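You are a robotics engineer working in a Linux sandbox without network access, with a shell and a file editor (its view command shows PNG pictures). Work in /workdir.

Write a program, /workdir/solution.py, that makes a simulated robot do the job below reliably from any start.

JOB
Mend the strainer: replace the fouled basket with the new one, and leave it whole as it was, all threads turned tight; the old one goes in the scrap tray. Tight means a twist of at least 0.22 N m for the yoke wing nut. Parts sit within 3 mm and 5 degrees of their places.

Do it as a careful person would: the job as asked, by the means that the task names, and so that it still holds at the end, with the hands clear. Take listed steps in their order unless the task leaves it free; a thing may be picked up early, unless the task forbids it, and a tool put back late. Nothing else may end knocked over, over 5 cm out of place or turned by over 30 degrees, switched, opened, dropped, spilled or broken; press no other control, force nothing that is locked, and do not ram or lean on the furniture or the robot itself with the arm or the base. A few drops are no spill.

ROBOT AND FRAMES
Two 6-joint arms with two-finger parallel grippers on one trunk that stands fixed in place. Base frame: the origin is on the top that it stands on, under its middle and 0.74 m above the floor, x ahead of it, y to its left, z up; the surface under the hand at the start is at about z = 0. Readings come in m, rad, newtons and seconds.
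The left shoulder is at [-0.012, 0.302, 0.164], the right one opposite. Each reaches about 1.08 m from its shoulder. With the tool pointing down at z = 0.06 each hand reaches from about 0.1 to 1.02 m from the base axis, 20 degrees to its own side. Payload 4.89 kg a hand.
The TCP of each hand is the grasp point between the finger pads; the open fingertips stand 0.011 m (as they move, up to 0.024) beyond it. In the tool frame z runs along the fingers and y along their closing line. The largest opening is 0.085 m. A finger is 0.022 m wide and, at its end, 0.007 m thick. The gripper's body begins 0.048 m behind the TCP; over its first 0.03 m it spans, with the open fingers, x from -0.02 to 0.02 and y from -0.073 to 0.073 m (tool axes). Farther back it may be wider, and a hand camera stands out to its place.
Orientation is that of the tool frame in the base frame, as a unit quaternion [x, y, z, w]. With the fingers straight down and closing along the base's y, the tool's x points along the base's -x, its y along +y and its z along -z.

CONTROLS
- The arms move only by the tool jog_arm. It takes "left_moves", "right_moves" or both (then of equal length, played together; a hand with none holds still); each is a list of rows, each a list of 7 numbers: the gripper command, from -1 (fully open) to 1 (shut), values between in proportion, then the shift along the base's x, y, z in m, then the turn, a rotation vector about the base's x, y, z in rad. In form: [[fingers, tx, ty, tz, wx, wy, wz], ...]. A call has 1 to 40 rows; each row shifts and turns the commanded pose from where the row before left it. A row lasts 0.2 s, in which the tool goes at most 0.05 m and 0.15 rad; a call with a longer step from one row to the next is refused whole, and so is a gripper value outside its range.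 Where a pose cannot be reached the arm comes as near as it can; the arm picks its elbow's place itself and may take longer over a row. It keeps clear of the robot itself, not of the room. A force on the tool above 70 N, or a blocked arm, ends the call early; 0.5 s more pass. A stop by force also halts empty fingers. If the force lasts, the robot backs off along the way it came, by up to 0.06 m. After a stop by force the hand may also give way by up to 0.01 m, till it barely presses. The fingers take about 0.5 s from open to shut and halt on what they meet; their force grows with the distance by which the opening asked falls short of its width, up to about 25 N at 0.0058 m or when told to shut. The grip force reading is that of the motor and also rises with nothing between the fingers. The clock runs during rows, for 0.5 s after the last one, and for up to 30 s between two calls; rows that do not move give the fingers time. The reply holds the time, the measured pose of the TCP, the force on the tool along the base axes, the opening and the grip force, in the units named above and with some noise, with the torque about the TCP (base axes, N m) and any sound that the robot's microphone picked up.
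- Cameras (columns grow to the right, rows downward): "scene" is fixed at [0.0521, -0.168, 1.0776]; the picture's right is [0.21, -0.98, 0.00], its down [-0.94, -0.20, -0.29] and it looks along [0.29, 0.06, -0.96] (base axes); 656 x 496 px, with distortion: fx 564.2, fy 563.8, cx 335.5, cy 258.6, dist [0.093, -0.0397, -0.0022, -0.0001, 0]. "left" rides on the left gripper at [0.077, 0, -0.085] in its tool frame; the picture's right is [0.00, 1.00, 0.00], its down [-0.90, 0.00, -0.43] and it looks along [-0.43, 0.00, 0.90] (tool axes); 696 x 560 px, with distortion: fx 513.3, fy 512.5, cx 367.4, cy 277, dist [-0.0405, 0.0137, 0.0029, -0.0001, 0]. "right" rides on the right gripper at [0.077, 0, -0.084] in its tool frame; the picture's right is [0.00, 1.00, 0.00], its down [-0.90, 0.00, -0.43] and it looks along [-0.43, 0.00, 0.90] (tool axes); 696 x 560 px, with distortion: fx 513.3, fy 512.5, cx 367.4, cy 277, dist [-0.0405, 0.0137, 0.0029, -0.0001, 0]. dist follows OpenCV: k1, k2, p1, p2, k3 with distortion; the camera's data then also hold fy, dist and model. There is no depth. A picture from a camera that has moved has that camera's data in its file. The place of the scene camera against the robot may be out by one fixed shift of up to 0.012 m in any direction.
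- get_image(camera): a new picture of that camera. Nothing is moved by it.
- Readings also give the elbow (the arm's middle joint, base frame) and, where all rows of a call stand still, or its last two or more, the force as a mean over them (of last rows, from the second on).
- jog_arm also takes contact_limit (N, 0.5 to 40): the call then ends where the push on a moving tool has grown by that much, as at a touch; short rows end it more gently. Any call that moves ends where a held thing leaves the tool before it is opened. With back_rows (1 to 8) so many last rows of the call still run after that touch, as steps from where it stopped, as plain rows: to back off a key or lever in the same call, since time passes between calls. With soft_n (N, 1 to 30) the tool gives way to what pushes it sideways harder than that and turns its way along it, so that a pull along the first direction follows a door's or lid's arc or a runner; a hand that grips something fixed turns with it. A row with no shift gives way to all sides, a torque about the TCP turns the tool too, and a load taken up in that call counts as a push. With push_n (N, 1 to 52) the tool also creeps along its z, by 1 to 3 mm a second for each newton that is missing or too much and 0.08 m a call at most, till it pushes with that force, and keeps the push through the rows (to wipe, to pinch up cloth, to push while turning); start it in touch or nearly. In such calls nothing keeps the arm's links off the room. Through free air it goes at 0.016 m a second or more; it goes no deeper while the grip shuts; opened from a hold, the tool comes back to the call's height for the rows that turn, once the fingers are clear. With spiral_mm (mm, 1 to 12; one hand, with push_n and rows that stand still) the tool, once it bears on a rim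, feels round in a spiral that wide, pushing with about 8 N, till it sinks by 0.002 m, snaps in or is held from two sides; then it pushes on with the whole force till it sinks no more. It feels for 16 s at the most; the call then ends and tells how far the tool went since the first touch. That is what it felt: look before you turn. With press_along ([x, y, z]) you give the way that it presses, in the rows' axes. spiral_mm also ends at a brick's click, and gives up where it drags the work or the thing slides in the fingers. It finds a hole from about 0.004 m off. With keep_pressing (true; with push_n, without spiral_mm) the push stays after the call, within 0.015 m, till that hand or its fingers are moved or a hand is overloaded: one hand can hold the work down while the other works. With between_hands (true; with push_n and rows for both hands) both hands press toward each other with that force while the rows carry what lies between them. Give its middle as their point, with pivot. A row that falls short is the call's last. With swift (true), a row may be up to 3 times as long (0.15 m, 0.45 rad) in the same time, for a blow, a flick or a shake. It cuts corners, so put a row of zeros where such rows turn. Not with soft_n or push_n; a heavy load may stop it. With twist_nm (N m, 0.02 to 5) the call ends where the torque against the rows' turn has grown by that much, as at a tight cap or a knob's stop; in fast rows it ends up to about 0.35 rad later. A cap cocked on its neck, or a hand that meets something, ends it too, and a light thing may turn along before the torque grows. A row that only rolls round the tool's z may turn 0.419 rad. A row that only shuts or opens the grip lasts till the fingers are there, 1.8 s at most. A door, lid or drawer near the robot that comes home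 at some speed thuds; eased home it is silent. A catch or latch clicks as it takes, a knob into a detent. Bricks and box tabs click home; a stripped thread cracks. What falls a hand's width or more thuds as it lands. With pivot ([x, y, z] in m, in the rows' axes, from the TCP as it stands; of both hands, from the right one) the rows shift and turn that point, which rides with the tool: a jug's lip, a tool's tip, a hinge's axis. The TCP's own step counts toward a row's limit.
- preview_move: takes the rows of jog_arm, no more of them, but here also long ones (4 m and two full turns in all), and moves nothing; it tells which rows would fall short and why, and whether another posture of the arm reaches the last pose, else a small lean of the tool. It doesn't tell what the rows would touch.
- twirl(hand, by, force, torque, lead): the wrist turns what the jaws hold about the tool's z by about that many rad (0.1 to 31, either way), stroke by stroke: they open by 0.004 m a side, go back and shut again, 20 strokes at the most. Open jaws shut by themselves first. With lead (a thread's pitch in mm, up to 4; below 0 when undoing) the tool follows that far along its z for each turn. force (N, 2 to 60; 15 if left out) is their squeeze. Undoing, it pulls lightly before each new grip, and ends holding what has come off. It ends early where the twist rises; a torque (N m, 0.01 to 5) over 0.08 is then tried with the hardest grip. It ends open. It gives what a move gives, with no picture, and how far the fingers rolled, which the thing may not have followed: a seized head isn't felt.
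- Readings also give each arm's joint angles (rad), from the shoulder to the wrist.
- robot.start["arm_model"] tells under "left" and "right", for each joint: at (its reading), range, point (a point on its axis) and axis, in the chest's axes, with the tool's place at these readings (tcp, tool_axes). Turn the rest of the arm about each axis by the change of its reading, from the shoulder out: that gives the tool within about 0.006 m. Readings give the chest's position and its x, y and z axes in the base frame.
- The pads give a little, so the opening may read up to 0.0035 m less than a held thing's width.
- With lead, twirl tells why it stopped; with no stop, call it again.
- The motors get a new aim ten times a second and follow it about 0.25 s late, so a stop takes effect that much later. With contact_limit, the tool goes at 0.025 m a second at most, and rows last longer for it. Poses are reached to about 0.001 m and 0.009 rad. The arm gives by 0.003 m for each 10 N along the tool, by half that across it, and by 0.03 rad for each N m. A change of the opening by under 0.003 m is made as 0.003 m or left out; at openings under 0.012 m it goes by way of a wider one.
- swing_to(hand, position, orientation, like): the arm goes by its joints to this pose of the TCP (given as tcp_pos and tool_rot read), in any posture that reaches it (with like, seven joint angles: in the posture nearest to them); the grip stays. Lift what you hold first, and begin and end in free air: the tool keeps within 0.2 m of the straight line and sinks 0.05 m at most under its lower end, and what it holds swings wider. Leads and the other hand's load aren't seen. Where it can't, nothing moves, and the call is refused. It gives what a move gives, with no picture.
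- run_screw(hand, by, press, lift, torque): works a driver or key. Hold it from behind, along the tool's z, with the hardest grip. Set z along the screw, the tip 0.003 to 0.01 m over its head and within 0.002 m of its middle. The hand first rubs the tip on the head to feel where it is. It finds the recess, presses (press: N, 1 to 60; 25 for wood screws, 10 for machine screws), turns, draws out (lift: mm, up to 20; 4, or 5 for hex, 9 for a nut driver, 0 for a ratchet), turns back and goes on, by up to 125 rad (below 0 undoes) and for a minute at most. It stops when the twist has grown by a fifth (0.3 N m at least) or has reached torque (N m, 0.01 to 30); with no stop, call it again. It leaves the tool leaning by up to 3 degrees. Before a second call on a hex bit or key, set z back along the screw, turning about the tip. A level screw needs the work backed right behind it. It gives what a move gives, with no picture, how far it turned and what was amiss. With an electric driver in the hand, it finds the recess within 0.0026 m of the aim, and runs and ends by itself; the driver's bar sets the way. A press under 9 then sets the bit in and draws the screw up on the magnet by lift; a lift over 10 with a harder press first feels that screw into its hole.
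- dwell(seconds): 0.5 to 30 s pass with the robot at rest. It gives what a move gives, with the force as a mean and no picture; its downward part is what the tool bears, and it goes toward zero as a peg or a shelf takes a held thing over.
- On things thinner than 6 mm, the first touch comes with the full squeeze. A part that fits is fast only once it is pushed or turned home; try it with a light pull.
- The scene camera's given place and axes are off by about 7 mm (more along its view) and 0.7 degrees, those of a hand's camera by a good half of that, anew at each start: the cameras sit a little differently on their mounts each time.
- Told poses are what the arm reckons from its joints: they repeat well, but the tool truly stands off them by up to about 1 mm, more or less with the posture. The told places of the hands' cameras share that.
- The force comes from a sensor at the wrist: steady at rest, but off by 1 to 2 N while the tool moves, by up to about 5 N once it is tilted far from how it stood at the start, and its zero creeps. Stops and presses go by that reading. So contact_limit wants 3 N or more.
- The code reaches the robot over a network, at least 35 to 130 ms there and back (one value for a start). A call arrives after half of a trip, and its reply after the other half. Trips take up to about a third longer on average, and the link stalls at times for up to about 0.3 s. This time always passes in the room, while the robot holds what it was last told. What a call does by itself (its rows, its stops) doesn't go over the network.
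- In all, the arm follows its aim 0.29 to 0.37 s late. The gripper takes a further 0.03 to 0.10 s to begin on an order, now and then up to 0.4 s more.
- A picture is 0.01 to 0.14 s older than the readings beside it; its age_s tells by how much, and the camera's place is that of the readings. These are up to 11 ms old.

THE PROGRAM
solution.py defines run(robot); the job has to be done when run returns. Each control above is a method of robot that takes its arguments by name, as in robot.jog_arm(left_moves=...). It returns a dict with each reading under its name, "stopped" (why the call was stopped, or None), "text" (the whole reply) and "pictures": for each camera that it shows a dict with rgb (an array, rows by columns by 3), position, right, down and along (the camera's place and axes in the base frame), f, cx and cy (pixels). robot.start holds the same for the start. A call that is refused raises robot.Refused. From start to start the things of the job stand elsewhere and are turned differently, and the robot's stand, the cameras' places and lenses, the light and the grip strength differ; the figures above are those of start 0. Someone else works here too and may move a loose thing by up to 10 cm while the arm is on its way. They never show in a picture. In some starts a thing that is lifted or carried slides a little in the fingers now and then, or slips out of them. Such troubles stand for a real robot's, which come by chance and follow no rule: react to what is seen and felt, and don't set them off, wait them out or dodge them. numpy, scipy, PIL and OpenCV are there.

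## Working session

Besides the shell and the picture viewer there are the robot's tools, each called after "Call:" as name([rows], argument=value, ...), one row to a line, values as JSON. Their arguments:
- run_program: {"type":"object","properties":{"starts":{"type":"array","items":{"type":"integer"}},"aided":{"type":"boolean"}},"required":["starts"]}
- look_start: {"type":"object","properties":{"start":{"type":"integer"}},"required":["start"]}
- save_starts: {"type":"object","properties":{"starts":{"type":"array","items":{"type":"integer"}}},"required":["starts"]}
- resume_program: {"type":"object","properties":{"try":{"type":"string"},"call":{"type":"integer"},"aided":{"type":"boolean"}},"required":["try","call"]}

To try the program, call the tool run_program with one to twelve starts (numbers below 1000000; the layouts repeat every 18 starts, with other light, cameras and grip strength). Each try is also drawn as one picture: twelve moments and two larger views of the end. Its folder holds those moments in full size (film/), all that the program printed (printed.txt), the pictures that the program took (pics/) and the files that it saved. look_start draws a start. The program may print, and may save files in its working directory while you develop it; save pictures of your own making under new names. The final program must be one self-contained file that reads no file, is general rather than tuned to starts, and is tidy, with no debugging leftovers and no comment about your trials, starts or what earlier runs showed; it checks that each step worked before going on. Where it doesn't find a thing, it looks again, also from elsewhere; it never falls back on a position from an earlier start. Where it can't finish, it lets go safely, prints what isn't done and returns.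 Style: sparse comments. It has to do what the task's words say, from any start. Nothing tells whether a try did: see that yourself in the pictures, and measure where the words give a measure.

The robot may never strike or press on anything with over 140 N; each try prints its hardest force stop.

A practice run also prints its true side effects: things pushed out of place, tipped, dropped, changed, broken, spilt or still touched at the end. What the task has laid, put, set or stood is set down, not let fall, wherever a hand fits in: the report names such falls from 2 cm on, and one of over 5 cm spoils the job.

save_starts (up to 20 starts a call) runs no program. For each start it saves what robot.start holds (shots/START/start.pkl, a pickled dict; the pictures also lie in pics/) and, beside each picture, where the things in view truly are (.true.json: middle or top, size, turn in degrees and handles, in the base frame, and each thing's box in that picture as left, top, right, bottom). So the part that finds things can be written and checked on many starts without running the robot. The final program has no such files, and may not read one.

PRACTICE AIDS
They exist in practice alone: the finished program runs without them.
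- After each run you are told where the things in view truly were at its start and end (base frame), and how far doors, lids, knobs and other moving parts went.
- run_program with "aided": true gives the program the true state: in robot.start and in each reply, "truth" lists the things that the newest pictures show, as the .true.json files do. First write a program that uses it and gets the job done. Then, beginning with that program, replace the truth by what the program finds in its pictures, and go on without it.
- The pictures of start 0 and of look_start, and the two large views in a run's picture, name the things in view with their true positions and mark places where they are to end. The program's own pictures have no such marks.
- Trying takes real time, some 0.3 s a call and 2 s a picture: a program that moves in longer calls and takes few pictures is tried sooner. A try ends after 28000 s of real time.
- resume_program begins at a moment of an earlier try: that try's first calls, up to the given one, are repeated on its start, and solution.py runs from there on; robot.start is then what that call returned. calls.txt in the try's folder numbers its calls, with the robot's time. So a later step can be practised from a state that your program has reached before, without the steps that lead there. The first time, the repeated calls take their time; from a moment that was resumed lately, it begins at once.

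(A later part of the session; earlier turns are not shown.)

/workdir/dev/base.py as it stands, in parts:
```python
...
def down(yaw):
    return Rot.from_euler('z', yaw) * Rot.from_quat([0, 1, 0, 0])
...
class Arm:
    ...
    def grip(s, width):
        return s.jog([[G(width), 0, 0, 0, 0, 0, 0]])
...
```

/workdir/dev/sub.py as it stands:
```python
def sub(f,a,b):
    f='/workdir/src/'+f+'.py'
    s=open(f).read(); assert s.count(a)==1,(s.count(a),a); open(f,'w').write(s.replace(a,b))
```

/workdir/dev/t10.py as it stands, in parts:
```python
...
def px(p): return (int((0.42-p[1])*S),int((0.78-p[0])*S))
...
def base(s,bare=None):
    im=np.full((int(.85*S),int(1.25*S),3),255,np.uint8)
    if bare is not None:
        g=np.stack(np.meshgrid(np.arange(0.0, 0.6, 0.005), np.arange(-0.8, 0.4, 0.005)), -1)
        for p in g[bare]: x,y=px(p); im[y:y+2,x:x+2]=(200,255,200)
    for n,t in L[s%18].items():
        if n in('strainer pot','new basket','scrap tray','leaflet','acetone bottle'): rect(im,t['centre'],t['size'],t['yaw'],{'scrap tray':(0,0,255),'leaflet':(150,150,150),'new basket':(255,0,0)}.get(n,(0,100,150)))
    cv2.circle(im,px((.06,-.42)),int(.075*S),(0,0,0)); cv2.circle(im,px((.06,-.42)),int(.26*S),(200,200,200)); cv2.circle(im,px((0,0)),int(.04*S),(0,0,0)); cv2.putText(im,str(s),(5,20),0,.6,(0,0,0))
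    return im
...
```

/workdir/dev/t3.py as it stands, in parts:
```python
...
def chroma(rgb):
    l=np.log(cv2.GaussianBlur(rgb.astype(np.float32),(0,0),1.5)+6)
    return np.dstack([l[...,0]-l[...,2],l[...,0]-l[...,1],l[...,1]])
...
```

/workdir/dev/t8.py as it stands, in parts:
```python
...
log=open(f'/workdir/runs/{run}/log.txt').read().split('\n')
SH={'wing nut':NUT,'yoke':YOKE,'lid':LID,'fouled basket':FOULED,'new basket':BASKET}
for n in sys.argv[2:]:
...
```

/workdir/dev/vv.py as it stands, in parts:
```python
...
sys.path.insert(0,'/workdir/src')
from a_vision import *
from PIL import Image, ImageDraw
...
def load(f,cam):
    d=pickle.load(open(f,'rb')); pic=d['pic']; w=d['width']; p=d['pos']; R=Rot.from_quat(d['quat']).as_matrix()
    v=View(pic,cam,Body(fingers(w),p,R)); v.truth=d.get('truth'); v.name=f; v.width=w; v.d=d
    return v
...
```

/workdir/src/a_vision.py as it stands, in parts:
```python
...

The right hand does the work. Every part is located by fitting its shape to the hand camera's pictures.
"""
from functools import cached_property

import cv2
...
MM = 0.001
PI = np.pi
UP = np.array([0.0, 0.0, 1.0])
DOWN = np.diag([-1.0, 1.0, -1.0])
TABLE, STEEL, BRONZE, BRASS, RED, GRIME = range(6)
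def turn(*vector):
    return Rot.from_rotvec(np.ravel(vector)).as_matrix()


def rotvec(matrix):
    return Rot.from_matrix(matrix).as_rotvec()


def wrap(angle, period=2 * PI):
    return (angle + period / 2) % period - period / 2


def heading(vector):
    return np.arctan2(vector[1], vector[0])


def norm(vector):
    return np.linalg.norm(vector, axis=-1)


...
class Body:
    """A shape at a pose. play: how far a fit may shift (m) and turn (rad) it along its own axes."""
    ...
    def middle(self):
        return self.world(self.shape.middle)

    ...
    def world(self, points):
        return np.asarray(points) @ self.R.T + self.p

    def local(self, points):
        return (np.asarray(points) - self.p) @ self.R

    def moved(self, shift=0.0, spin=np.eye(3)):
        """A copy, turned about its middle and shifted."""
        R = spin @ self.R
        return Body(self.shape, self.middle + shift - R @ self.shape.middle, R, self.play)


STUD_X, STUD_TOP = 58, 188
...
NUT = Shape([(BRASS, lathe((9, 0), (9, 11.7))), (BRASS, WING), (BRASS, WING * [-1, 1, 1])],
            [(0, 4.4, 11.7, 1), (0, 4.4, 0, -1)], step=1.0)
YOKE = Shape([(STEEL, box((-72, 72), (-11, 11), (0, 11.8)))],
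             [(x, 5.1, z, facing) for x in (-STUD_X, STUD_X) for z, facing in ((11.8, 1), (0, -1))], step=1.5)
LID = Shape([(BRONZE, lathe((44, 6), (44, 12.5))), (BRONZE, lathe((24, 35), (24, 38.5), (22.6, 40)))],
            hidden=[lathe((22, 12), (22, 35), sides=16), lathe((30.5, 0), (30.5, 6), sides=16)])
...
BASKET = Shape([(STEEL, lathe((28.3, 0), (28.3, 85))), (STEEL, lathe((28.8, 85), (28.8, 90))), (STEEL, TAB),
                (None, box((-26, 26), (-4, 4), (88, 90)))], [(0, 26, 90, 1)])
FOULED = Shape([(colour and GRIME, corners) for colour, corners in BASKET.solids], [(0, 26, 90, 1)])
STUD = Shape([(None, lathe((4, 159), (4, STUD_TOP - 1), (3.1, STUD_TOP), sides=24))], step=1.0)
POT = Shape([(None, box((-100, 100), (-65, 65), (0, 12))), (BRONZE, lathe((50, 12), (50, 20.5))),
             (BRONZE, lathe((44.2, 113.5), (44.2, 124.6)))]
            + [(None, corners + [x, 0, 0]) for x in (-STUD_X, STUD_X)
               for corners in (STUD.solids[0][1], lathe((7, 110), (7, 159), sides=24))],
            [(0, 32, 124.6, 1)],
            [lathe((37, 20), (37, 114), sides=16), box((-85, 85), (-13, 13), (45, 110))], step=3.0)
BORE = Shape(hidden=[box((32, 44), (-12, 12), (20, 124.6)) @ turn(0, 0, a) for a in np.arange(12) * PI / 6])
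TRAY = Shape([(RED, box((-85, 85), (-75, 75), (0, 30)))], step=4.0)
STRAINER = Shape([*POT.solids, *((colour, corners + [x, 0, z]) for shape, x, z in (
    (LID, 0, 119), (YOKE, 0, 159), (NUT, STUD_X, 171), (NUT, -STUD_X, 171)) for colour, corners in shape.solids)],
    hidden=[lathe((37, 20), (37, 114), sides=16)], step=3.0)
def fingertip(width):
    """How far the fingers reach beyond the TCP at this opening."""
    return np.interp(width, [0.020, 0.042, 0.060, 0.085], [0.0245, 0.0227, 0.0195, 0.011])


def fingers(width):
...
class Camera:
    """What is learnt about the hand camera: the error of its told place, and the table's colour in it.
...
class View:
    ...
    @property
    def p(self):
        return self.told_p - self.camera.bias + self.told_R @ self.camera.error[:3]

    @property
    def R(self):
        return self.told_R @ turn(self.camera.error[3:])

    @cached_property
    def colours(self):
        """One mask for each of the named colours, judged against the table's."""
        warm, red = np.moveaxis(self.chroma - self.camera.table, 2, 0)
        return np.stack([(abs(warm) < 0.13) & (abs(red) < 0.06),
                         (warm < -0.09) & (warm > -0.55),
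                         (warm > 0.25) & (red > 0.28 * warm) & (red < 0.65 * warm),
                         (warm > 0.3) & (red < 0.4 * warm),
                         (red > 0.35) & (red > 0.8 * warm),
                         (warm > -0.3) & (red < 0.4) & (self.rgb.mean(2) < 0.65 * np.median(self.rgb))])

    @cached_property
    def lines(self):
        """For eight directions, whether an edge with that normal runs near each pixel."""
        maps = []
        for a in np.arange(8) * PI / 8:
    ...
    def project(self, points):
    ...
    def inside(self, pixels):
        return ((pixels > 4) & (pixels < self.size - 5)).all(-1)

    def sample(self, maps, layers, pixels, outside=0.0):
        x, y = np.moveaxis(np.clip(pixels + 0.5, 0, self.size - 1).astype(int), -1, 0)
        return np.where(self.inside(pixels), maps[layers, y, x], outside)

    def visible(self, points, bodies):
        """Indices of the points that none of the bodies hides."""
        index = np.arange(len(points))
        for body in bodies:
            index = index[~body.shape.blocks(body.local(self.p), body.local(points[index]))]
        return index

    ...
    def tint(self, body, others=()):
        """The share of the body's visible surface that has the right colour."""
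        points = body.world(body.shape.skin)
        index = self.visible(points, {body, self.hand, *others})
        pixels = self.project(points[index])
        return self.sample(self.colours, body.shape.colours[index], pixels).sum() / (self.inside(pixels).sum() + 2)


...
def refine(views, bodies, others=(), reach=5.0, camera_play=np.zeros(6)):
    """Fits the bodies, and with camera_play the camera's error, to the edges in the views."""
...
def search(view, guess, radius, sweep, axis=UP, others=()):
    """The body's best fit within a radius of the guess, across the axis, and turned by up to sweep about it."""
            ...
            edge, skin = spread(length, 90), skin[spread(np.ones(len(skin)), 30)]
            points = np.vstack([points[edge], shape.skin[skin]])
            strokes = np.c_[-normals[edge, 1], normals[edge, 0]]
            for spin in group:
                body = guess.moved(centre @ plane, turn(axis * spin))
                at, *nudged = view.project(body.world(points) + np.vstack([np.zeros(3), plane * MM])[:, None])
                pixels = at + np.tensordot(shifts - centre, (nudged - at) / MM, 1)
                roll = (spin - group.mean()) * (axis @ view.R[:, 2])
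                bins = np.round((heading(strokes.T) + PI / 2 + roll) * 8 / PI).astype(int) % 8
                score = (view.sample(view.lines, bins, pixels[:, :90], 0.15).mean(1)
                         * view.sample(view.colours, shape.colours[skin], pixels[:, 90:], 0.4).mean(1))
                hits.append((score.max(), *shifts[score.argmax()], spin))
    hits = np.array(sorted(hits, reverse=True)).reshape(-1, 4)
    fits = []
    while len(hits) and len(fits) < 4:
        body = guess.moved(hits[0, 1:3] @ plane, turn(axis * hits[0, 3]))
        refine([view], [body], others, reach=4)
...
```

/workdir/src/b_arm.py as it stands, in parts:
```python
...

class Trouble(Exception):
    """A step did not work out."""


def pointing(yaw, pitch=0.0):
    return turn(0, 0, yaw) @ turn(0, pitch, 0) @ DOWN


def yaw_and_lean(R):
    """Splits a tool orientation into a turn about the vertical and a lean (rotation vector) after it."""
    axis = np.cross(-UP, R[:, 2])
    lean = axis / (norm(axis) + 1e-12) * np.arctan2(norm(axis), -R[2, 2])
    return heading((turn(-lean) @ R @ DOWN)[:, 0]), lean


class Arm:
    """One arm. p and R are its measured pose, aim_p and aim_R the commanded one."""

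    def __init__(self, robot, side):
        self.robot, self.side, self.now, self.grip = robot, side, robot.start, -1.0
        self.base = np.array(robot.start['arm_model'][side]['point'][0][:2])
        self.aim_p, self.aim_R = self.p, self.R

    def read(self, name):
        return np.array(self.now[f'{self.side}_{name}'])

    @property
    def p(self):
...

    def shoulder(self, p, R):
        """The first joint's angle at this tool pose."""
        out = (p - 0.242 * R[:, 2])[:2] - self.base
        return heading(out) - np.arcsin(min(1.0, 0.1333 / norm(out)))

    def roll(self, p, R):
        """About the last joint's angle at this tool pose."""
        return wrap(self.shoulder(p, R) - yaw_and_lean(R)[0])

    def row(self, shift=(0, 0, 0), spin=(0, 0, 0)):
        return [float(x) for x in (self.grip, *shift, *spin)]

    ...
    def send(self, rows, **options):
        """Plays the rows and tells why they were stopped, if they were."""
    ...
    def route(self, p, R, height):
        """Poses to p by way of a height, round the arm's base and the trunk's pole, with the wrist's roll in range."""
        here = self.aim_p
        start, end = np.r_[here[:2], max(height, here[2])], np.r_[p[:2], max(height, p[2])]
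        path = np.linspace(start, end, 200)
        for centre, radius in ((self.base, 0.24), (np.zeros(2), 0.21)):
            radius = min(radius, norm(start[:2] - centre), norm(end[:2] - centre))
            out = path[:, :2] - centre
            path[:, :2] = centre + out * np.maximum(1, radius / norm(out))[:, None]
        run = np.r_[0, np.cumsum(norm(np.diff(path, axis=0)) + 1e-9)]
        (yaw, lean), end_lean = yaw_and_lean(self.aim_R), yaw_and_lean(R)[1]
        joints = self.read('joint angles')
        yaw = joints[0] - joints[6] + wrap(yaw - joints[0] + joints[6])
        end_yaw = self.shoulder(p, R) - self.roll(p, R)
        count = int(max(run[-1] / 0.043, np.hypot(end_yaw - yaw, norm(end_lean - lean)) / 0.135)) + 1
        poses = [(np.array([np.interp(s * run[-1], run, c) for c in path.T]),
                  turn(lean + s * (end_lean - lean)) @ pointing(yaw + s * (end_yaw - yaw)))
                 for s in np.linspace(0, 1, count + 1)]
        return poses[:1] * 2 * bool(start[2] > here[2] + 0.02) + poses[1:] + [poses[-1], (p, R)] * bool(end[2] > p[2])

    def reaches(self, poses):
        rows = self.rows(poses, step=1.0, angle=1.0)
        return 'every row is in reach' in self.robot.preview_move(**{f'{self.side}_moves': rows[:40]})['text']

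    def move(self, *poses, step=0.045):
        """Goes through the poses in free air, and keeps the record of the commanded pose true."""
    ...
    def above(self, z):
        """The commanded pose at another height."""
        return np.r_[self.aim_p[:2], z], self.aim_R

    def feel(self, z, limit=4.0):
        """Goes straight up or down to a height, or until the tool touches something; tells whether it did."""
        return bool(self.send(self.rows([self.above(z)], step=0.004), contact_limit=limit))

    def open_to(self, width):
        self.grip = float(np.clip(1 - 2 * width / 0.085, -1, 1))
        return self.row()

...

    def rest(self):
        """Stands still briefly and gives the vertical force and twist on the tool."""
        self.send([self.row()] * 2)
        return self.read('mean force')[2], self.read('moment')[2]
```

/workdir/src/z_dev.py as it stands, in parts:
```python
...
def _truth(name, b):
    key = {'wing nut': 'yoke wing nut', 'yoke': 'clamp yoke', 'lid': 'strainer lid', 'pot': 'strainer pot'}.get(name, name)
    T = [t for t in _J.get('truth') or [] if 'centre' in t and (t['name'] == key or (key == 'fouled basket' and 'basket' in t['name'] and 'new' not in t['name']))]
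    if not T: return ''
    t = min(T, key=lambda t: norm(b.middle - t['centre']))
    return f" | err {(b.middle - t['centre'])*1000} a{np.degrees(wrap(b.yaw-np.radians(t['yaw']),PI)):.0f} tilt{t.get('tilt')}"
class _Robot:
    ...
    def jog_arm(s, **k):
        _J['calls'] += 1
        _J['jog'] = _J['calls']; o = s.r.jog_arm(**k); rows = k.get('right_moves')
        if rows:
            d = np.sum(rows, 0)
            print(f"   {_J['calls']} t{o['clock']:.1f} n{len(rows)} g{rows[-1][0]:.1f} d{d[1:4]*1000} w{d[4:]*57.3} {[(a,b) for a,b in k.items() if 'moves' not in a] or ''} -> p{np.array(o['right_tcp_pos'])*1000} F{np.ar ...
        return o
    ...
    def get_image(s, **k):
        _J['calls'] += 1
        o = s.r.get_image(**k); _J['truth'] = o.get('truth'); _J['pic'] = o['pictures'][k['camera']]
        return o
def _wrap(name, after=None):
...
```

View /workdir/runs/019_start3/film.png

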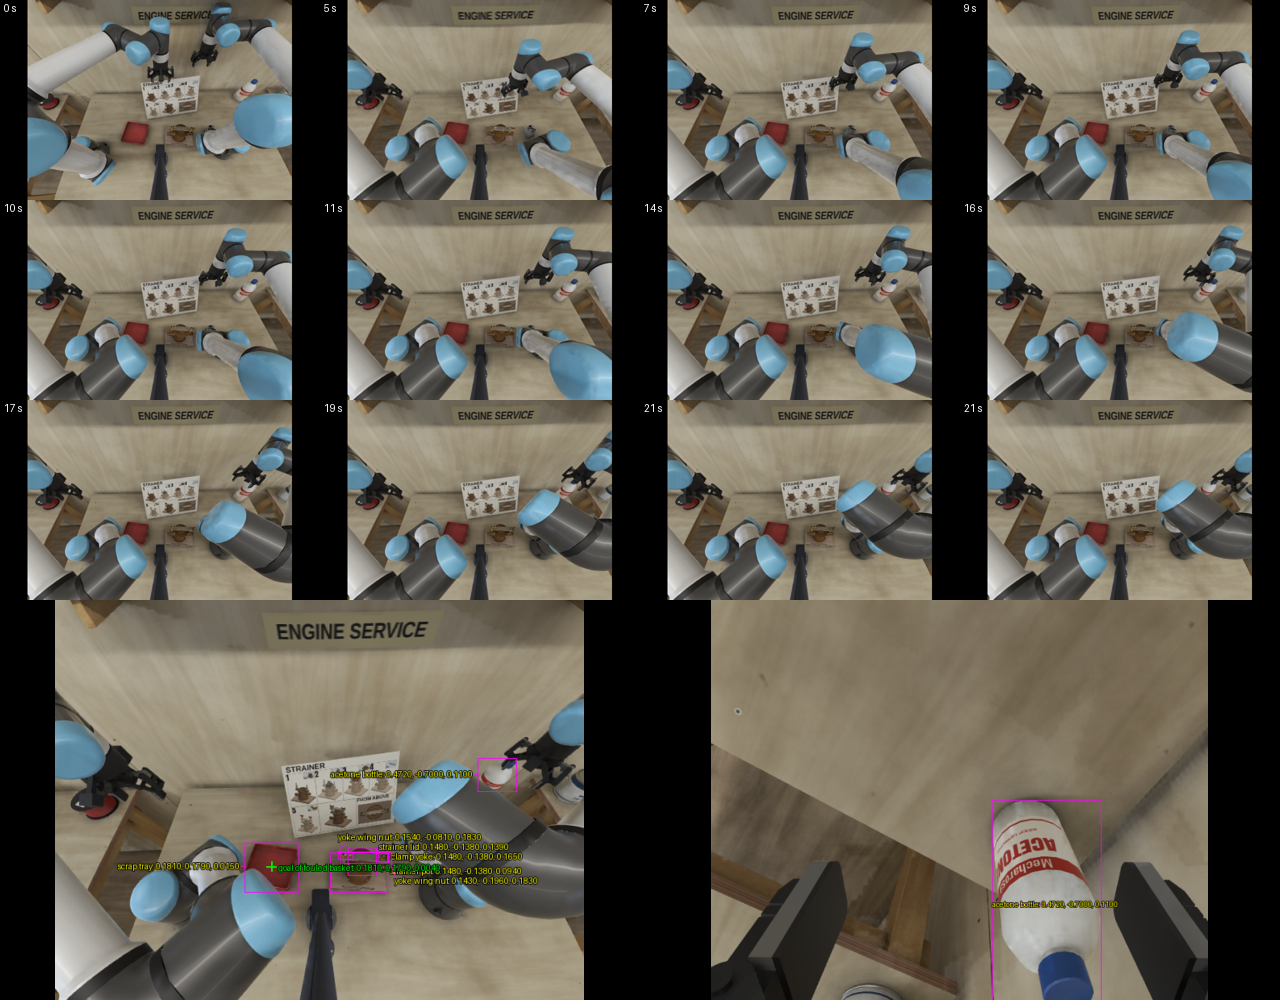

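```bash
cd /workdir && cp src/c_job.py dev/c_job_old1.py && python3 - <<'E'
import sys; sys.path.insert(0,'dev')
from sub import sub
sub('b_arm','''def yaw_and_lean(R):
    """Splits a tool orientation into a turn about the vertical and a lean (rotation vector) after it."""
    axis = np.cross(-UP, R[:, 2])
    lean = axis / (norm(axis) + 1e-12) * np.arctan2(norm(axis), -R[2, 2])
    return heading((turn(-lean) @ R @ DOWN)[:, 0]), lean
''','''def yaw_and_lean(R):
    """Splits a tool orientation into a lean (rotation vector) and a turn about the vertical after it."""
    axis = np.cross(-UP, R[:, 2])
    lean = axis / (norm(axis) + 1e-12) * np.arctan2(norm(axis), -R[2, 2])
    yaw = heading((turn(-lean) @ R @ DOWN)[:, 0])
    return yaw, turn(0, 0, -yaw) @ lean
''')
sub('b_arm','''    """One arm. p and R are its measured pose, aim_p and aim_R the commanded one."""
''','''    """One arm. p and R are its measured pose, aim_p and aim_R the commanded one.

    least_swing is the angle of the first joint below which its housing would touch something."""
''')
sub('b_arm','''        self.aim_p, self.aim_R = self.p, self.R

    def read''','''        self.aim_p, self.aim_R = self.p, self.R
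        self.least_swing = -PI

    def read''')
sub('b_arm','''    def shoulder(self, p, R):
        """The first joint's angle at this tool pose."""
        out = (p - 0.242 * R[:, 2])[:2] - self.base
        return heading(out) - np.arcsin(min(1.0, 0.1333 / norm(out)))
''','''    def swing(self, p, R=DOWN):
        """The first joint's angle at this tool pose."""
        out = (p - WRIST * R[:, 2])[..., :2] - self.base
        return heading(out) - np.arcsin(0.1333 / np.maximum(norm(out), 0.1333))

    def mind(self, points):
        """Sets least_swing for obstacles at these points."""
        out = points[:, :2] - self.base
        half = np.sqrt(np.maximum(0.062 ** 2 - (points[:, 2] - 0.164) ** 2, 0))
        near = (half > 0) & (norm(out) < np.hypot(0.217, half))
        angles = heading(out) + np.arcsin(half / np.maximum(norm(out), 0.062)) - PI / 2 + 0.06
        self.least_swing = max(angles[near], default=-PI)

    def swung(self, p, R):
        """The pose, carried round the arm's base as far as least_swing asks."""
        out = p - WRIST * R[:, 2] - np.r_[self.base, 0]
        return p - out + turn(0, 0, max(0.0, self.least_swing - self.swing(p, R))) @ out, R
''')
sub('b_arm','return wrap(self.shoulder(p, R) - yaw','return wrap(self.swing(p, R) - yaw')
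sub('b_arm','end_yaw = self.shoulder(p, R)','end_yaw = self.swing(p, R)')
sub('b_arm','''        poses = [(np.array([np.interp(s * run[-1], run, c) for c in path.T]),
                  turn(lean + s * (end_lean - lean)) @ pointing(yaw + s * (end_yaw - yaw)))
                 for s in np.linspace(0, 1, count + 1)]
        return poses[:1] * 2 * bool(start[2] > here[2] + 0.02) + poses[1:] + [poses[-1], (p, R)] * bool(end[2] > p[2])
''','''        between = [self.swung(np.array([np.interp(s * run[-1], run, c) for c in path.T]),
                              turn(0, 0, yaw + s * (end_yaw - yaw)) @ turn(lean + s * (end_lean - lean)) @ DOWN)
                   for s in np.arange(1, count) / count]
        return ([(start, self.aim_R)] * 2 * bool(start[2] > here[2] + 0.005) + between
                + [(end, R)] * 2 * bool(end[2] > p[2]) + [(p, R)])
''')
sub('b_arm','''class Trouble(Exception):''','''WRIST = 0.242


class Trouble(Exception):''')
sub('b_arm','''    def rest(self):
        """Stands still briefly and gives the vertical force and twist on the tool."""
        self.send([self.row()] * 2)
        return self.read('mean force')[2], self.read('moment')[2]
''','')
sub('a_vision','''    return np.arctan2(vector[1], vector[0])''','''    return np.arctan2(vector[..., 1], vector[..., 0])''')
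sub('a_vision','heading(strokes.T)','heading(strokes)')
sub('a_vision','''from functools import cached_property
''','''from collections import namedtuple
from functools import cached_property
''')
sub('a_vision','''    @cached_property
    def lines(self):''','''    @cached_property
    def clutter(self):
        """Where the picture does not look like bare table."""
        edge = np.hypot(*(gradient[..., 0] for gradient in self.gradient)) > 8
        return cv2.blur((edge | ~self.colours[TABLE]).astype(np.float32), (13, 13)) > 0.35

    @cached_property
    def lines(self):''')
E
sed -i -e :a -e '/^\n*$/{$d;N;ba' -e '}' src/b_arm.py
cat > src/c_job.py <<'E'


# ---------------------------------------------------------------- the job

CARRY = 0.208
PITCH = 1.25 * MM
THREAD = 8 * MM
TIGHT = 0.42
FOUND, CERTAIN = 0.3, 0.42
FLAT = (0.004, 0.004, 0, 0, 0, 0.1)
CELL = 0.005
GRID = np.stack(np.meshgrid(np.arange(0.0, 0.6, CELL), np.arange(-0.74, 0.48, CELL), [0]), -1)[:, :, 0]
SURVEY = [(0.28, -0.12), (0.28, 0.16), (0.29, -0.34), (0.30, -0.56), (0.20, -0.12), (0.36, -0.12), (0.22, 0.1)]
HAND_BALLS = np.array([(0.08, 0, -0.095, 0.028), (0, 0.05, -0.062, 0.026), (0, -0.05, -0.062, 0.026),
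                       (0, 0, -0.08, 0.036), (0, 0, -0.13, 0.045), (0, 0, -0.2, 0.06)])

# A grip across the part's y, where it is width wide, with the fingertips tip above its foot.
Grip = namedtuple('Grip', 'width opening tip')
BY_HUB, BY_BAR, BY_KNOB = Grip(0.018, 0.056, 0.002), Grip(0.022, 0.045, 0.002), Grip(0.048, 0.07, 0.02)
BY_TAB, BY_BODY = Grip(0.008, 0.03, 0.099), Grip(0.057, 0.08, 0.064)


class Part:
    """A loose part. seat: its place on the pot; entry: the height at which it meets the pot on the way there."""

    def __init__(self, name, shape, seat, entry, grip):
        self.name, self.shape, self.grip = name, shape, grip
        self.seat, self.entry = np.array(seat) * MM, entry * MM
        self.body = None
        self.seated, self.lost = True, False

    def grasp(self, spin, pitch=0.0):
        """The tool pose that grips the part."""
        R = self.body.R @ pointing(spin, pitch)
        return self.body.world(UP * (self.grip.tip + 0.012)) - (fingertip(self.grip.width) - 0.012) * R[:, 2], R

    def free_body(self, play):
        """A copy of its body for a fit; the lid's turn cannot be seen."""
        return Body(self.shape, self.body.p, self.body.R, np.multiply(play, [1, 1, 1, 1, 1, self.shape is not LID]))


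def best(*bodies):
    return max(bodies, key=lambda body: body.score)


class Job:
    def __init__(self, robot):
        self.robot, self.arm, self.camera = robot, Arm(robot, 'right'), Camera()
        self.nuts = [Part('wing nut', NUT, (x, 0, 171), STUD_TOP, BY_HUB) for x in (STUD_X, -STUD_X)]
        self.yoke = Part('yoke', YOKE, (0, 0, 159), STUD_TOP, BY_BAR)
        self.lid = Part('lid', LID, (0, 0, 119), 125, BY_KNOB)
        self.old = Part('fouled basket', FOULED, (0, 0, 24), 125, BY_TAB)
        self.new = Part('new basket', BASKET, (0, 0, 24), 125, BY_TAB)
        self.new.seated = False
        self.parts = [*self.nuts, self.yoke, self.lid, self.old, self.new]
        self.pot = self.tray = self.held = self.in_hand = None
        self.studs = []
        self.mapped, self.taken = np.zeros((2, *GRID.shape[:2]), bool)

    # ---- looking

    def look(self):
        arm = self.arm
        picture = self.robot.get_image(camera=arm.side)['pictures'][arm.side]
        if self.held:
            p, R = self.in_hand
            self.held.body = Body(self.held.shape, arm.p + arm.R @ p, arm.R @ R)
        return View(picture, self.camera, Body(fingers(arm.width), arm.p, arm.R))

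    def overlook(self, spot):
        """A view straight down on a spot of the table, or from as near to that as the shoulder allows."""
        R = pointing(0, np.arctan2(0.43, 0.9))
        self.go(*self.arm.swung(np.r_[spot[:2], 0.45] - R @ [0.077, 0, -0.084], R), None if self.held else 0.085)
        return self.look()

    def map_table(self, view, cells=True):
        """Notes which of these cells of the table the view shows, and which of those are not bare."""
        shown = np.zeros(self.mapped.size, np.uint8)
        shown[view.visible(GRID.reshape(-1, 3), [view.hand, self.held.body] if self.held else [view.hand])] = 1
        pixels = view.project(GRID)
        shown = cells & view.inside(pixels) & (cv2.erode(shown.reshape(self.mapped.shape), np.ones((7, 7))) > 0)
        self.mapped |= shown
        self.taken |= shown & (view.sample(view.clutter[None], 0, pixels) > 0)

    def room(self, points):
        """How far the bare table reaches round each point."""
        bare = cv2.medianBlur((self.mapped & ~self.taken).astype(np.uint8), 3)
        x, y = np.moveaxis(np.round((points - GRID[0, 0])[..., :2] / CELL).astype(int), -1, 0)
        return cv2.distanceTransform(bare, cv2.DIST_L2, 5)[y.clip(0, len(GRID) - 1), x.clip(0, len(GRID[0]) - 1)] * CELL

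    def bodies(self, *left_out):
        return [part.body for part in self.parts if part.body and part not in left_out]

    def around(self, part):
        """The bodies that may hide a part."""
        in_pot = part.seated and part.seat[2] < 0.1
        return self.bodies(part) + ([Body(BORE, self.pot.p), *self.studs] if in_pot else [self.pot])

    def seat(self, part):
        """Where the part belongs on the pot."""
        a, b = (stud.p for stud in self.studs)
        if part.entry < 0.15:
            a, b = self.pot.world([(STUD_X * MM, 0, 0), (-STUD_X * MM, 0, 0)])
        p = (a + b) / 2 + (a - b) * part.seat[0] / (2 * STUD_X * MM) + UP * part.seat[2]
        return Body(part.shape, p, turn(0, 0, heading(a - b)), FLAT)

    def place_pot(self, pot):
        for part in self.parts:
            if part.seated and part.body:
                part.body.p, part.body.R = pot.world(self.pot.local(part.body.p)), pot.R @ self.pot.R.T @ part.body.R
        self.pot = pot
        self.studs = [Body(STUD, pot.world([x * MM, 0, 0]), pot.R, (0.5 * MM, 0.5 * MM, 0, 0, 0, 0))
                      for x in (STUD_X, -STUD_X)]

    def see_pot(self, view):
        pot = self.pot.moved()
        refine([view], [pot], self.bodies(), reach=3)
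        if pot.score < 0.25:
            pot = search(view, self.pot, 0.12, 0.7, others=[self.held.body] if self.held else [])
            if pot.score < 0.25:
                raise Trouble('the pot is not in sight')
        self.place_pot(pot)
        refine([view], self.studs, self.bodies(), reach=1.5)

    def see_tray(self, view):
        tray = search(view, self.tray, 0.15, PI / 2, others=[self.pot, *self.bodies()])
        if tray.score > FOUND:
            self.tray = tray
        return tray.score > FOUND

    def see(self, view, part, radius):
        """Updates an upright part's pose from a view, looking within a radius if it is not where it was."""
        others, guess = self.around(part), part.free_body(FLAT)
        body = guess.moved()
        refine([view], [body], others, reach=4)
        body.score *= min(1.0, view.tint(body, others) / 0.7)
        stayed = body.score > 0.2 and norm(body.p - guess.p) < 0.003
        if body.score < CERTAIN:
            other = search(view, guess, radius, 0 if part is self.lid else PI / 2, others=others)
            if other.score > max(FOUND, body.score + 0.05 * stayed):
                body = other
        if stayed or body.score > FOUND:
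            part.body = body
        return part.body is body

    def see_held(self, view):
        """Measures how the held part sits in the fingers."""
        part, arm = self.held, self.arm
        guess = part.free_body((0.003, 0.001, 0.003, 0.005, 0.05, 0.1))
        body = guess.moved()
        refine([view], [body], reach=5)
        for axis in (UP, arm.R[:, 1]) if part.shape is NUT else (arm.R[:, 1],):
            if body.score < CERTAIN:
                body = best(body, search(view, guess, 0.02, 0.6, axis))
        if body.score < 0.25:
            raise Trouble(f'the {part.name} is not seen in the fingers')
        # One picture tells the distance poorly, so a small change of height is not believed.
        rise = guess.middle[2] - body.middle[2]
        if abs(rise) < 0.002:
            ray = body.middle - view.p
            body = body.moved(ray * rise / ray[2])
        part.body = body
        self.in_hand = (body.p - arm.p) @ arm.R, arm.R.T @ body.R

    def survey(self):
        """Finds the strainer, the new basket and the tray, and calibrates the camera on the strainer."""
        found = {shape: Body(shape, np.zeros(3)) for shape in (STRAINER, BASKET, TRAY)}
        for i, spot in enumerate(SURVEY):
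            view = self.overlook(spot)
            if self.camera.table is None:
                self.camera.table = np.median(view.chroma[:view.size[1] * 2 // 3].reshape(-1, 2), axis=0)
            self.map_table(view)
            for shape, known in found.items():
                if known.score < CERTAIN:
                    guess = Body(shape, [*view.p[:2], 0], play=(0.01, 0.01, 0.003, 0, 0, 0.2))
                    found[shape] = best(known, search(view, guess, 0.38, PI / 2))
            known = [body for body in found.values() if body.score > FOUND]
            if i >= 3 and len(known) == 3:
                break
            self.arm.mind(np.vstack([np.zeros(3), *(body.world(body.shape.corners) for body in known)]))
            self.arm.least_swing += 0.1
        else:
            raise Trouble('the strainer, the new basket and the tray were not all found')
        for body in known:
            body.p[2] = 0
        self.new.body, self.tray = found[BASKET], found[TRAY]
        self.calibrate(found[STRAINER])

    def calibrate(self, strainer):
        strainer.play = np.array(FLAT)
        views = []
        for quarter, side, z in ((1.5, 0.02, 0.31), (0.5, -0.02, 0.25), (-0.5, -0.03, 0.28), (-1.5, 0.02, 0.24)):
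            R = pointing(self.arm.swing(strainer.p) - quarter * PI / 2)
            self.go(strainer.p + UP * z + R[:, 1] * side, R)
            views.append(self.look())
        self.camera.bias = np.mean([view.told_p - view.hand.p for view in views], axis=0) * [1, 1, 0]
        camera_play = np.array([0.003, 0.003, 0.006, 0.006, 0.006, 0.006])
        refine(views, [strainer], reach=14, camera_play=camera_play)
        self.place_pot(Body(POT, strainer.p, strainer.R, FLAT))
        shown = [*self.nuts, self.yoke, self.lid]
        for part in shown:
            part.body = self.seat(part)
            part.body = part.free_body(FLAT)
        refine(views, [self.pot, *(part.body for part in shown)], reach=4, camera_play=camera_play)
        if min(self.yoke.body.score, self.lid.body.score) < FOUND:
            raise Trouble('the strainer is not where it was seen')
        self.place_pot(self.pot)
        self.lid.body.R = self.pot.R

    def find(self, part):
        """Looks all over the table for the part."""
        for spot in [part.body.p, *SURVEY]:
            if self.see(self.overlook(spot), part, 0.5):
                part.lost = False
                return
        raise Trouble(f'the {part.name} is not to be found')

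    # ---- planning

    def obstacles(self, part, points):
        """Points of the things that stand about, save the part; points names the kind."""
        return np.vstack([body.world(getattr(body.shape, points))
                          for body in (self.pot, self.tray, *self.bodies(part, self.held))])

    def go(self, p, R, opening=None):
        """Travels to a pose above everything, or directly if it is close by."""
        arm = self.arm
        if opening:
            arm.open_to(opening)
        if self.pot:
            arm.mind(self.obstacles(None, 'corners'))
        hang = 0.025
        if self.held:
            hang = max(hang, -((self.held.shape.corners @ self.in_hand[1].T + self.in_hand[0]) @ R[2]).min())
        near = norm((p - arm.p)[:2]) < 0.03 and norm(rotvec(R @ arm.R.T)) < 0.3
        arm.move(*([(p, R)] if near else arm.route(p, R, min(CARRY + hang, 0.345))))

    def crowding(self, p, R, part, points):
        """A cost for bringing the hand close to these points, or its camera over cluttered table."""
        side = part.grip.opening / 2
        balls = np.vstack([HAND_BALLS, *((0, s * (side + out), z, r) for s in (1, -1)
                                         for out, z, r in ((0.002, 0.01, 0.01), (0.012, -0.02, 0.018)))])
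        centres = balls[:, :3] @ R.T + p
        gap = (norm(points[:, None] - centres) - balls[:, 3]).min()
        return 150 * max(0.0, 0.02 - gap) + 20 * max(0.0, 0.035 - self.room(centres[0]))

    def pick(self, poses, part, cost=lambda p, R: 0.0, on_pot=False):
        """The index of the best tool pose that is in reach and clear of other things, or None."""
        arm, points = self.arm, self.obstacles(part, 'points')[::5]
        arm.mind(self.obstacles(None, 'corners'))
        ranks = {}
        for i, (p, R) in enumerate(poses):
            crowding = 0 if on_pot else self.crowding(p, R, part, points)
            if abs(arm.roll(p, R)) < 2.95 and arm.swing(p, R) > arm.least_swing and crowding < 3.5:
                ranks[i] = cost(p, R) + crowding + 0.1 * abs(arm.roll(p, R)) + 2 * R[:2, 2] @ R[:2, 2]
        for i in sorted(ranks, key=ranks.get)[:25]:
            p, R = poses[i]
            if arm.reaches([*arm.route(p + UP * 0.08, R, 0.25)[1::2], (p, R)]):
                return i
        return None

    def free_spot(self, part):
        """A bare place on the table for the part, with room for the hand."""
        arm, size = self.arm, 0.5 * np.ptp(part.shape.corners[:, 0])
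        arm.mind(self.obstacles(part, 'corners'))

        def distance(point):
            return norm(GRID[..., :2] - point[:2])

        margins = [self.room(GRID) - max(size + 0.02, 0.06), distance(self.pot.p) - 0.15 - size / 2,
                   distance(self.tray.p) - 0.14 - size / 2, distance(arm.base) - 0.26, 0.78 - distance(arm.base),
                   distance(arm.base * [1, -1]) - 0.2, distance(np.zeros(2)) - 0.17, 0.43 - GRID[..., 0],
                   GRID[..., 0] - 0.14, GRID[..., 1] + 0.62, 0.3 * (arm.swing(GRID) - arm.least_swing - 0.03)]
        for other in self.parts:
            if other is not part and not other.seated:
                tall = max(other.shape.middle[2], part.shape.middle[2]) > 0.04
                ends = other.body.world(np.outer([-1, 0, 1], [0.05 * (other is self.yoke), 0, 0]))
                margins += [distance(end) - 0.05 - 0.035 * tall - 0.025 * (other is self.lid) - size for end in ends]
        merit = np.minimum(np.min(margins, axis=0), 0.015) - 0.02 * distance(self.pot.p)
        return GRID.reshape(-1, 3)[merit.argmax()]

    # ---- gripping and letting go

    def choose_grasp(self, part, cost):
        """Spin and pitch of the hand. A basket too near the arm's base is taken by its body, the hand leaning."""
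        ways = [(part.grip, [(0, 0), (PI, 0)])]
        if part.shape in (BASKET, FOULED):
            leaning = [(k * PI / 8, pitch) for k in range(16) for pitch in (0, -0.3, -0.55, -0.8)]
            ways = [(BY_TAB, ways[0][1]), (BY_BODY, leaning)][:2 - part.seated]
        for part.grip, choices in ways:
            i = self.pick([part.grasp(*choice) for choice in choices], part, cost, part.seated)
            if i is not None:
                return choices[i]
        raise Trouble(f'the {part.name} is out of reach')

    def seize(self, part, cost=lambda p, R: 0.0, skew=lambda p, R: 0.0):
        """Closes the fingers on the part, looking at it anew at each height on the way down."""
        arm = self.arm
        if part.lost:
            self.find(part)
        part.body = part.body or self.seat(part)
        spin, pitch = self.choose_grasp(part, cost)
        spin += skew(*part.grasp(spin))
        p, R = part.grasp(spin, pitch)
        tall = 0.03 * (part.grip is BY_BODY)
        rises = [max(0.035, 0.21 - p[2])] if part.seated else [0.235 - p[2], 0.035 + tall]
        for rise, leeway in [*((rise, 0.02) for rise in rises), (0, 0.004)]:
            if rise:
                self.go(p + UP * rise, R, part.grip.opening)
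            else:
                arm.move((np.r_[p[:2], arm.aim_p[2]], R))
                if arm.feel(p[2], 5):
                    raise Trouble(f'the fingers met something beside the {part.name}')
            view, yaw = self.look(), part.body.yaw
            if part.seated:
                self.see_pot(view)
            if not self.see(view, part, 0.012 if part.seated else 0.12) and (part.shape is NUT or not part.seated):
                part.lost = not part.seated
                raise Trouble(f'the {part.name} is not where it was')
            spin -= PI * round(wrap(part.body.yaw - yaw) / PI)
            p, R = part.grasp(spin, pitch)
            if norm((p - arm.p)[:2]) > leeway or norm(rotvec(R @ arm.R.T)) > 0.35:
                raise Trouble(f'the {part.name} has moved')
        arm.move((p, R))
        self.in_hand = (part.body.p - arm.p) @ R * [1, 0, 1], R.T @ part.body.R
        arm.send([arm.open_to(0)])
        if not self.grips(part):
            raise Trouble(f'the fingers missed the {part.name}')

    def grips(self, part):
        return abs(self.arm.width - part.grip.width) < 0.004

    def check_grip(self):
        if not self.grips(self.held):
            raise Trouble(f'the {self.held.name} has left the fingers')

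    def lift(self, part):
        """Draws the gripped part off the pot or the table."""
        way = max(part.entry - part.body.p[2], 0) * part.seated + 0.008
        self.held = part
        if self.arm.feel(self.arm.p[2] + way, 9):
            self.check_grip()
            self.held = None
            raise Trouble(f'the {part.name} does not come free')
        part.seated = False

    def take(self, part):
        """Picks the part up with the hand upright, first moving it to a better place if need be."""
        if self.held is not part:
            self.seize(part)
            self.lift(part)
        if part.grip is BY_BODY:
            self.park(part)
            self.seize(part)
            self.lift(part)

    def holding_at(self, body):
        """The tool pose that puts the held part where that body is."""
        p, R = self.in_hand
        return body.p - body.R @ R.T @ p, body.R @ R.T

    def let_go(self, body):
        """Opens, backs off and checks that the part stays where that body is."""
        arm, part = self.arm, self.held
        arm.send([arm.open_to(part.grip.opening)])
        self.held, part.body = None, body
        arm.move(arm.above(max(arm.p[2] + 0.04 + 0.03 * (part.grip is BY_BODY), 0.215 * part.seated)))
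        view = self.look()
        if part.seated:
            self.see_pot(view)
        if not self.see(view, part, 0.02):
            part.lost = not part.seated
            raise Trouble(f'the {part.name} did not stay where it was put')

    def hover(self, part, spot):
        """Carries the part to above a spot and looks; gives the pose that it is to have there, and the view."""
        arm = self.arm
        places = [Body(part.shape, spot, turn(0, 0, yaw)) for yaw in np.arange(12) * PI / 6]
        i = self.pick([self.holding_at(body) for body in places], part,
                      lambda p, R: 0.05 * norm(rotvec(R @ arm.R.T)))
        if i is None:
            self.taken |= norm(GRID - spot) < 0.02
            raise Trouble(f'the place for the {part.name} is out of reach')
        self.go(*self.holding_at(places[i].moved(UP * CARRY)))
        self.check_grip()
        view = self.look()
        self.see_held(view)
        return places[i], view

    def set_down(self, part, place):
        arm = self.arm
        self.go(*self.holding_at(place.moved(UP * 0.05)))
        self.check_grip()
        self.see_held(self.look())
        p, R = self.holding_at(place)
        arm.move((p + UP * 0.03, R), (p + UP * 0.012, R), step=0.015)
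        touched = arm.feel(p[2] - 0.005, 3.5)
        self.check_grip()
        if not touched or arm.p[2] > p[2] + 0.005:
            self.taken |= norm(GRID - place.p) < 0.02
            raise Trouble(f'the {part.name} does not come to rest where it should')
        self.let_go(place)

    def park(self, part):
        spot = self.free_spot(part)
        room = self.room(spot)
        place, view = self.hover(part, spot)
        self.map_table(view, norm(GRID - spot) < 0.045)
        if self.room(spot) < min(room, 0.04):
            raise Trouble(f'the place for the {part.name} is no longer free')
        self.set_down(part, place)

    def fit(self, part):
        """Puts the held part in its place on the pot; where it stops short of that, it feels round for the way in."""
        arm, nut = self.arm, part.shape is NUT
        turns = [turn(0, 0, a) for a in (np.arange(16) * PI / 8 if nut else (0, PI))]
        poses = [self.holding_at(self.seat(part).moved(spin=spin)) for spin in turns]
        i = self.pick(poses, part, lambda p, R: abs(arm.roll(p, R) + 2) if nut else norm(rotvec(R @ poses[0][1].T)), True)
        if i is None:
            raise Trouble(f'the place of the {part.name} is out of reach')
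        rest = part.seat[2] + THREAD * nut
        for _ in range(3):
            p, R = self.holding_at(self.seat(part).moved(UP * (CARRY - part.seat[2]), turns[i]))
            self.go(p + R @ [-0.012, 0.02, 0], R)
            self.check_grip()
            view = self.look()
            self.see_held(view)
            self.see_pot(view)
            place = self.seat(part).moved(UP * (rest - part.seat[2]), turns[i])
            p, R = self.holding_at(place)
            if norm((p - arm.p)[:2]) > 0.035:
                continue
            over = p[2] + part.entry + 0.004 - rest
            arm.move(*[(np.r_[p[:2], arm.p[2]], R)] * 2, (np.r_[p[:2], over], R), step=0.02)
            arm.feel(p[2] - 0.003)
            if arm.p[2] > p[2] + 0.0025 and part is not self.new and self.grips(part):
                arm.send([arm.row()] * 2, push_n=6, spiral_mm=3)
            self.check_grip()
            if arm.p[2] < p[2] + 0.0025 or arm.feel(over, 9):
                self.check_grip()
                part.seated = True
                return self.let_go(place)
        raise Trouble(f'the {part.name} does not go into its place')

    # ---- threads

    def regrip(self, nut, angle):
        """Opens, turns the wrist back by an angle and grips the nut again, giving way to any sideways push."""
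        arm = self.arm
        shift = np.clip(arm.read('contact_force') * 0.1 * MM, -MM, MM)
        shift[2] = nut.grasp(0)[0][2] - arm.aim_p[2]
        rows = [arm.open_to(nut.grip.opening), *arm.spin(angle), arm.row(shift), arm.open_to(0)]
        if arm.send(rows) or not self.grips(nut):
            raise Trouble('the fingers missed the wing nut')

    def threaded(self):
        """Whether the gripped nut resists a light pull; if it does not, it is left lifted a little."""
        arm = self.arm
        start = arm.aim_p[2]
        held = arm.feel(start + 0.005, 5) and arm.p[2] < start + 0.004
        if held:
            arm.send(arm.rows([arm.above(start)]))
        return held

    def seize_nut(self, nut, low, high):
        """Grips a nut on its stud with the wrist's roll between low and high; the hub allows a little skew."""
        def excess(p, R):
            roll = self.arm.roll(p, R)
            return roll - np.clip(roll, low, high)

        self.seize(nut, lambda p, R: 10 * abs(excess(p, R)), excess)

    def unscrew(self, nut):
        arm = self.arm
        self.seize_nut(nut, 0.3, 2.85)
        for _ in range(24):
            if arm.send(arm.spin(PI, PITCH / 2), twist_nm=1.2):
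                raise Trouble('the wing nut does not turn')
            nut.body.p[2] = min(nut.body.p[2] + PITCH / 2, nut.seat[2] + THREAD)
            if nut.body.p[2] > nut.seat[2] + THREAD - 0.2 * MM and not self.threaded():
                return self.lift(nut)
            self.regrip(nut, -PI)
        raise Trouble('the wing nut does not come off')

    def screw_down(self, nut):
        arm = self.arm
        self.seize_nut(nut, -2.85, -0.3)
        caught = False
        for _ in range(24):
            left = nut.body.p[2] - nut.seat[2]
            push = [arm.row((0, 0, -MM))] * (not caught)
            if arm.send(push + arm.spin(-PI, -PITCH / 2, 0.4 if left > 1.5 * MM else 0.25), twist_nm=0.15):
                if left > 2.5 * MM:
                    raise Trouble('the wing nut binds on its thread')
                nut.body.p[2] = nut.seat[2]
                return
            if not caught:
                start = arm.aim_p[2]
                caught = self.threaded()
                if not caught:
                    arm.feel(start)
            nut.body.p[2] = max(nut.body.p[2] - caught * PITCH / 2, nut.seat[2])
            self.regrip(nut, PI)
        raise Trouble('the wing nut does not run down')

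    def tighten(self, nut):
        arm = self.arm
        self.seize_nut(nut, -2.85, 0.3)
        while arm.read('joint angles')[6] < 2.9:
            twist = arm.read('moment')[2]
            if twist > TIGHT:
                return
            if arm.send(arm.spin(-np.clip((TIGHT + 0.04 - twist) / 1.6, 0.04, 0.25), step=0.1)):
                break
        raise Trouble('the wing nut does not get tight')

    def leave(self, nut):
        arm = self.arm
        arm.send([arm.open_to(nut.grip.opening)])
        arm.move(arm.above(arm.p[2] + 0.035))
        view = self.look()
        self.see_pot(view)
        if not self.see(view, nut, 0.004) or norm(nut.body.p - self.seat(nut).p) > 0.002:
            raise Trouble('the wing nut is not down on the yoke')

    # ---- steps

    def remove(self, part):
        if self.held is not part:
            if part.shape is NUT and part.seated:
                self.unscrew(part)
            else:
                self.take(part)
        self.park(part)

    def in_tray(self, part):
        return max(abs(self.tray.local(part.body.middle)[:2])) < 0.05

    def scrap(self, part):
        if not part.seated and self.held is not part:
            view = self.overlook(part.body.p)
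            self.see_tray(view)
            part.lost = not self.see(view, part, 0.15)
            if not part.lost and self.in_tray(part):
                return
        self.take(part)
        place, view = self.hover(part, np.r_[self.tray.p[:2], 0.004])
        if not self.see_tray(view) and not self.see_tray(self.overlook(self.tray.p)):
            raise Trouble('the tray is not in sight')
        if norm((self.tray.p - place.p)[:2]) > 0.02:
            raise Trouble('the tray has moved')
        self.set_down(part, place)

    def install(self, part):
        if not part.seated:
            self.take(part)
            self.fit(part)
        if part.shape is NUT:
            self.screw_down(part)
            self.leave(part)

    def fasten(self, nut):
        self.tighten(nut)
        self.leave(nut)

    def recover(self):
        """Gets the hand clear after a trouble, keeping a part that is still in it."""
        arm = self.arm
        if self.held and not self.grips(self.held):
            self.held.lost, self.held.seated, self.held = True, False, None
        if not self.held:
            arm.send([arm.open_to(min(arm.width + 0.02, 0.085))])
        if arm.p[2] < 0.25:
            arm.feel(arm.p[2] + 0.04, 12)

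    def attempt(self, action, *parts):
        for tries_left in range(5, -1, -1):
            try:
                return action(*parts)
            except (Trouble, self.robot.Refused) as trouble:
                print(f'{action.__name__}: {trouble}')
                self.recover()
                if not tries_left:
                    raise

    def steps(self):
        outer = [*self.nuts, self.yoke, self.lid]
        return [('find the parts', self.survey),
                *((f'take off the {part.name}', self.remove, part) for part in outer),
                ('put the fouled basket in the tray', self.scrap, self.old),
                *((f'put on the {part.name}', self.install, part) for part in [self.new, *outer[::-1]]),
                *(('tighten the wing nut', self.fasten, nut) for nut in self.nuts[::-1]),
                ('check that the fouled basket is in the tray', self.scrap, self.old)]

    def clear_start(self):
        """Swings the left arm out of the way and draws the right hand in."""
        left, arm = Arm(self.robot, 'left'), self.arm
        left.send(left.rows([(np.array([x, y, 0.34]), DOWN) for x, y in ((0.34, 0.42), (0.28, 0.66), (0.06, 0.75))]))
        arm.now = left.now
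        reach = turn(0, 0, arm.swing(arm.p))[:, 0]
        arm.move((arm.p - reach * max(0.0, arm.p[0] - 0.4) / reach[0] + UP * (0.34 - arm.p[2]), DOWN))

    def run(self):
        self.clear_start()
        steps = self.steps()
        try:
            while steps:
                self.attempt(*steps[0][1:])
                steps.pop(0)
        except (Trouble, self.robot.Refused):
            print('Not done:', '; '.join(step[0] for step in steps))
        self.arm.move(self.arm.above(0.33))


def run(robot):
    Job(robot).run()
E
python3 - <<'E'
import sys; sys.path.insert(0,'/workdir/dev')
from sub import sub
sub('z_dev',"bare=self.bare,","mapped=self.mapped, taken=self.taken,")
sub('z_dev',"job.bare = s['bare'];","job.mapped, job.taken = s['mapped'], s['taken'];")
sub('z_dev',"parts=[(enc(p.body), p.seated) for p in self.parts]","parts=[(enc(p.body), p.seated) for p in self.parts]")
sub('z_dev',"_wrap('free_spot', lambda j, r, p: L('  spot', r*1000))","""_wrap('free_spot', lambda j, r, p: L('  spot', r*1000, 'room', j.room(r), 'least', round(j.arm.least_swing, 2)))
_wrap('see_tray', lambda j, r, v: L('  tray', r, _b(j.tray), _truth('scrap tray', j.tray)))
_wrap('choose_grasp', lambda j, r, p, c: L('  grasp', p.grip, r, 'least', round(j.arm.least_swing, 2)))""")
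sub('z_dev',"j6 {o['right_joint angles'][6]:.2f}","j {o['right_joint angles'][0]:.2f} {o['right_joint angles'][6]:.2f}")
E
cat > dev/t13.py <<'E'
import sys,pickle,glob,types
sys.path.insert(0,'/workdir/dev')
exec(''.join(open(f'/workdir/src/{n}.py').read() for n in ('a_vision','b_arm','c_job')))
import t10
L=t10.L; ims=[]
st=pickle.load(open('/workdir/shots/0/start.pkl','rb'))
for d in sorted(glob.glob('/workdir/runs/01[123]_start*'),key=lambda d:int(d.split('start')[1])%18):
    s=int(d.split('start')[1]); T=L[s%18]
    j=Job(types.SimpleNamespace(start=st))
    for f in sorted(glob.glob(d+'/v*.pkl'))[:2]:
        D=pickle.load(open(f,'rb')); v=View(D['pic'],j.camera,Body(fingers(D['width']),D['pos'],Rot.from_quat(D['quat']).as_matrix()))
        if j.camera.table is None: j.camera.table=np.median(v.chroma[:373].reshape(-1,2),0)
        j.map_table(v)
    j.mapped|=(GRID[...,0]>0.05)&(GRID[...,0]<0.5)&(GRID[...,1]<0.45)
    B=lambda sh,n:Body(sh,[*T[n]['centre'][:2],0],turn(0,0,np.radians(T[n]['yaw'])))
    j.place_pot(B(POT,'strainer pot')); j.tray=B(TRAY,'scrap tray'); j.new.body=B(BASKET,'new basket')
    for p in j.parts[:5]: p.body=j.seat(p)
    ex=[]; line=f'{s%18}:'
    for p in [*j.parts[:4],j.new]:
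        if p is j.new: j.old.seated=False; j.old.body.p=j.tray.p.copy()
        spot=j.free_spot(p); line+=f' {j.arm.least_swing:.2f}/{j.room(spot):.3f}'
        p.body=Body(p.shape,spot); p.seated=False; ex.append((spot,np.ptp(p.shape.corners[:,0])/2))
    bare=np.zeros((240,120),bool); bare[12:]=(j.mapped&~j.taken)[:228]
    im=t10.base(s,bare)
    for k,(q,r) in enumerate(ex): cv2.circle(im,t10.px(q),int(r*t10.S),(200,0,200) if k<4 else (255,0,0),2)
    ims.append(im); print(line)
ims+=[ims[0]*0]*(20-len(ims))
cv2.imwrite('/workdir/pics/a.png',np.vstack([np.hstack(ims[i:i+4]) for i in range(0,20,4)]))
E
cd dev && python3 t13.py
```

```text
Traceback (most recent call last):
  File "/workdir/dev/t13.py", line 24, in <module>
    im=t10.base(s,bare)
  File "/workdir/dev/t10.py", line 12, in base
    for p in g[bare]: x,y=px(p); im[y:y+2,x:x+2]=(200,255,200)
             ~^^^^^^
IndexError: boolean index did not match indexed array along axis 0; size of axis is 241 but size of corresponding boolean axis is 240
```

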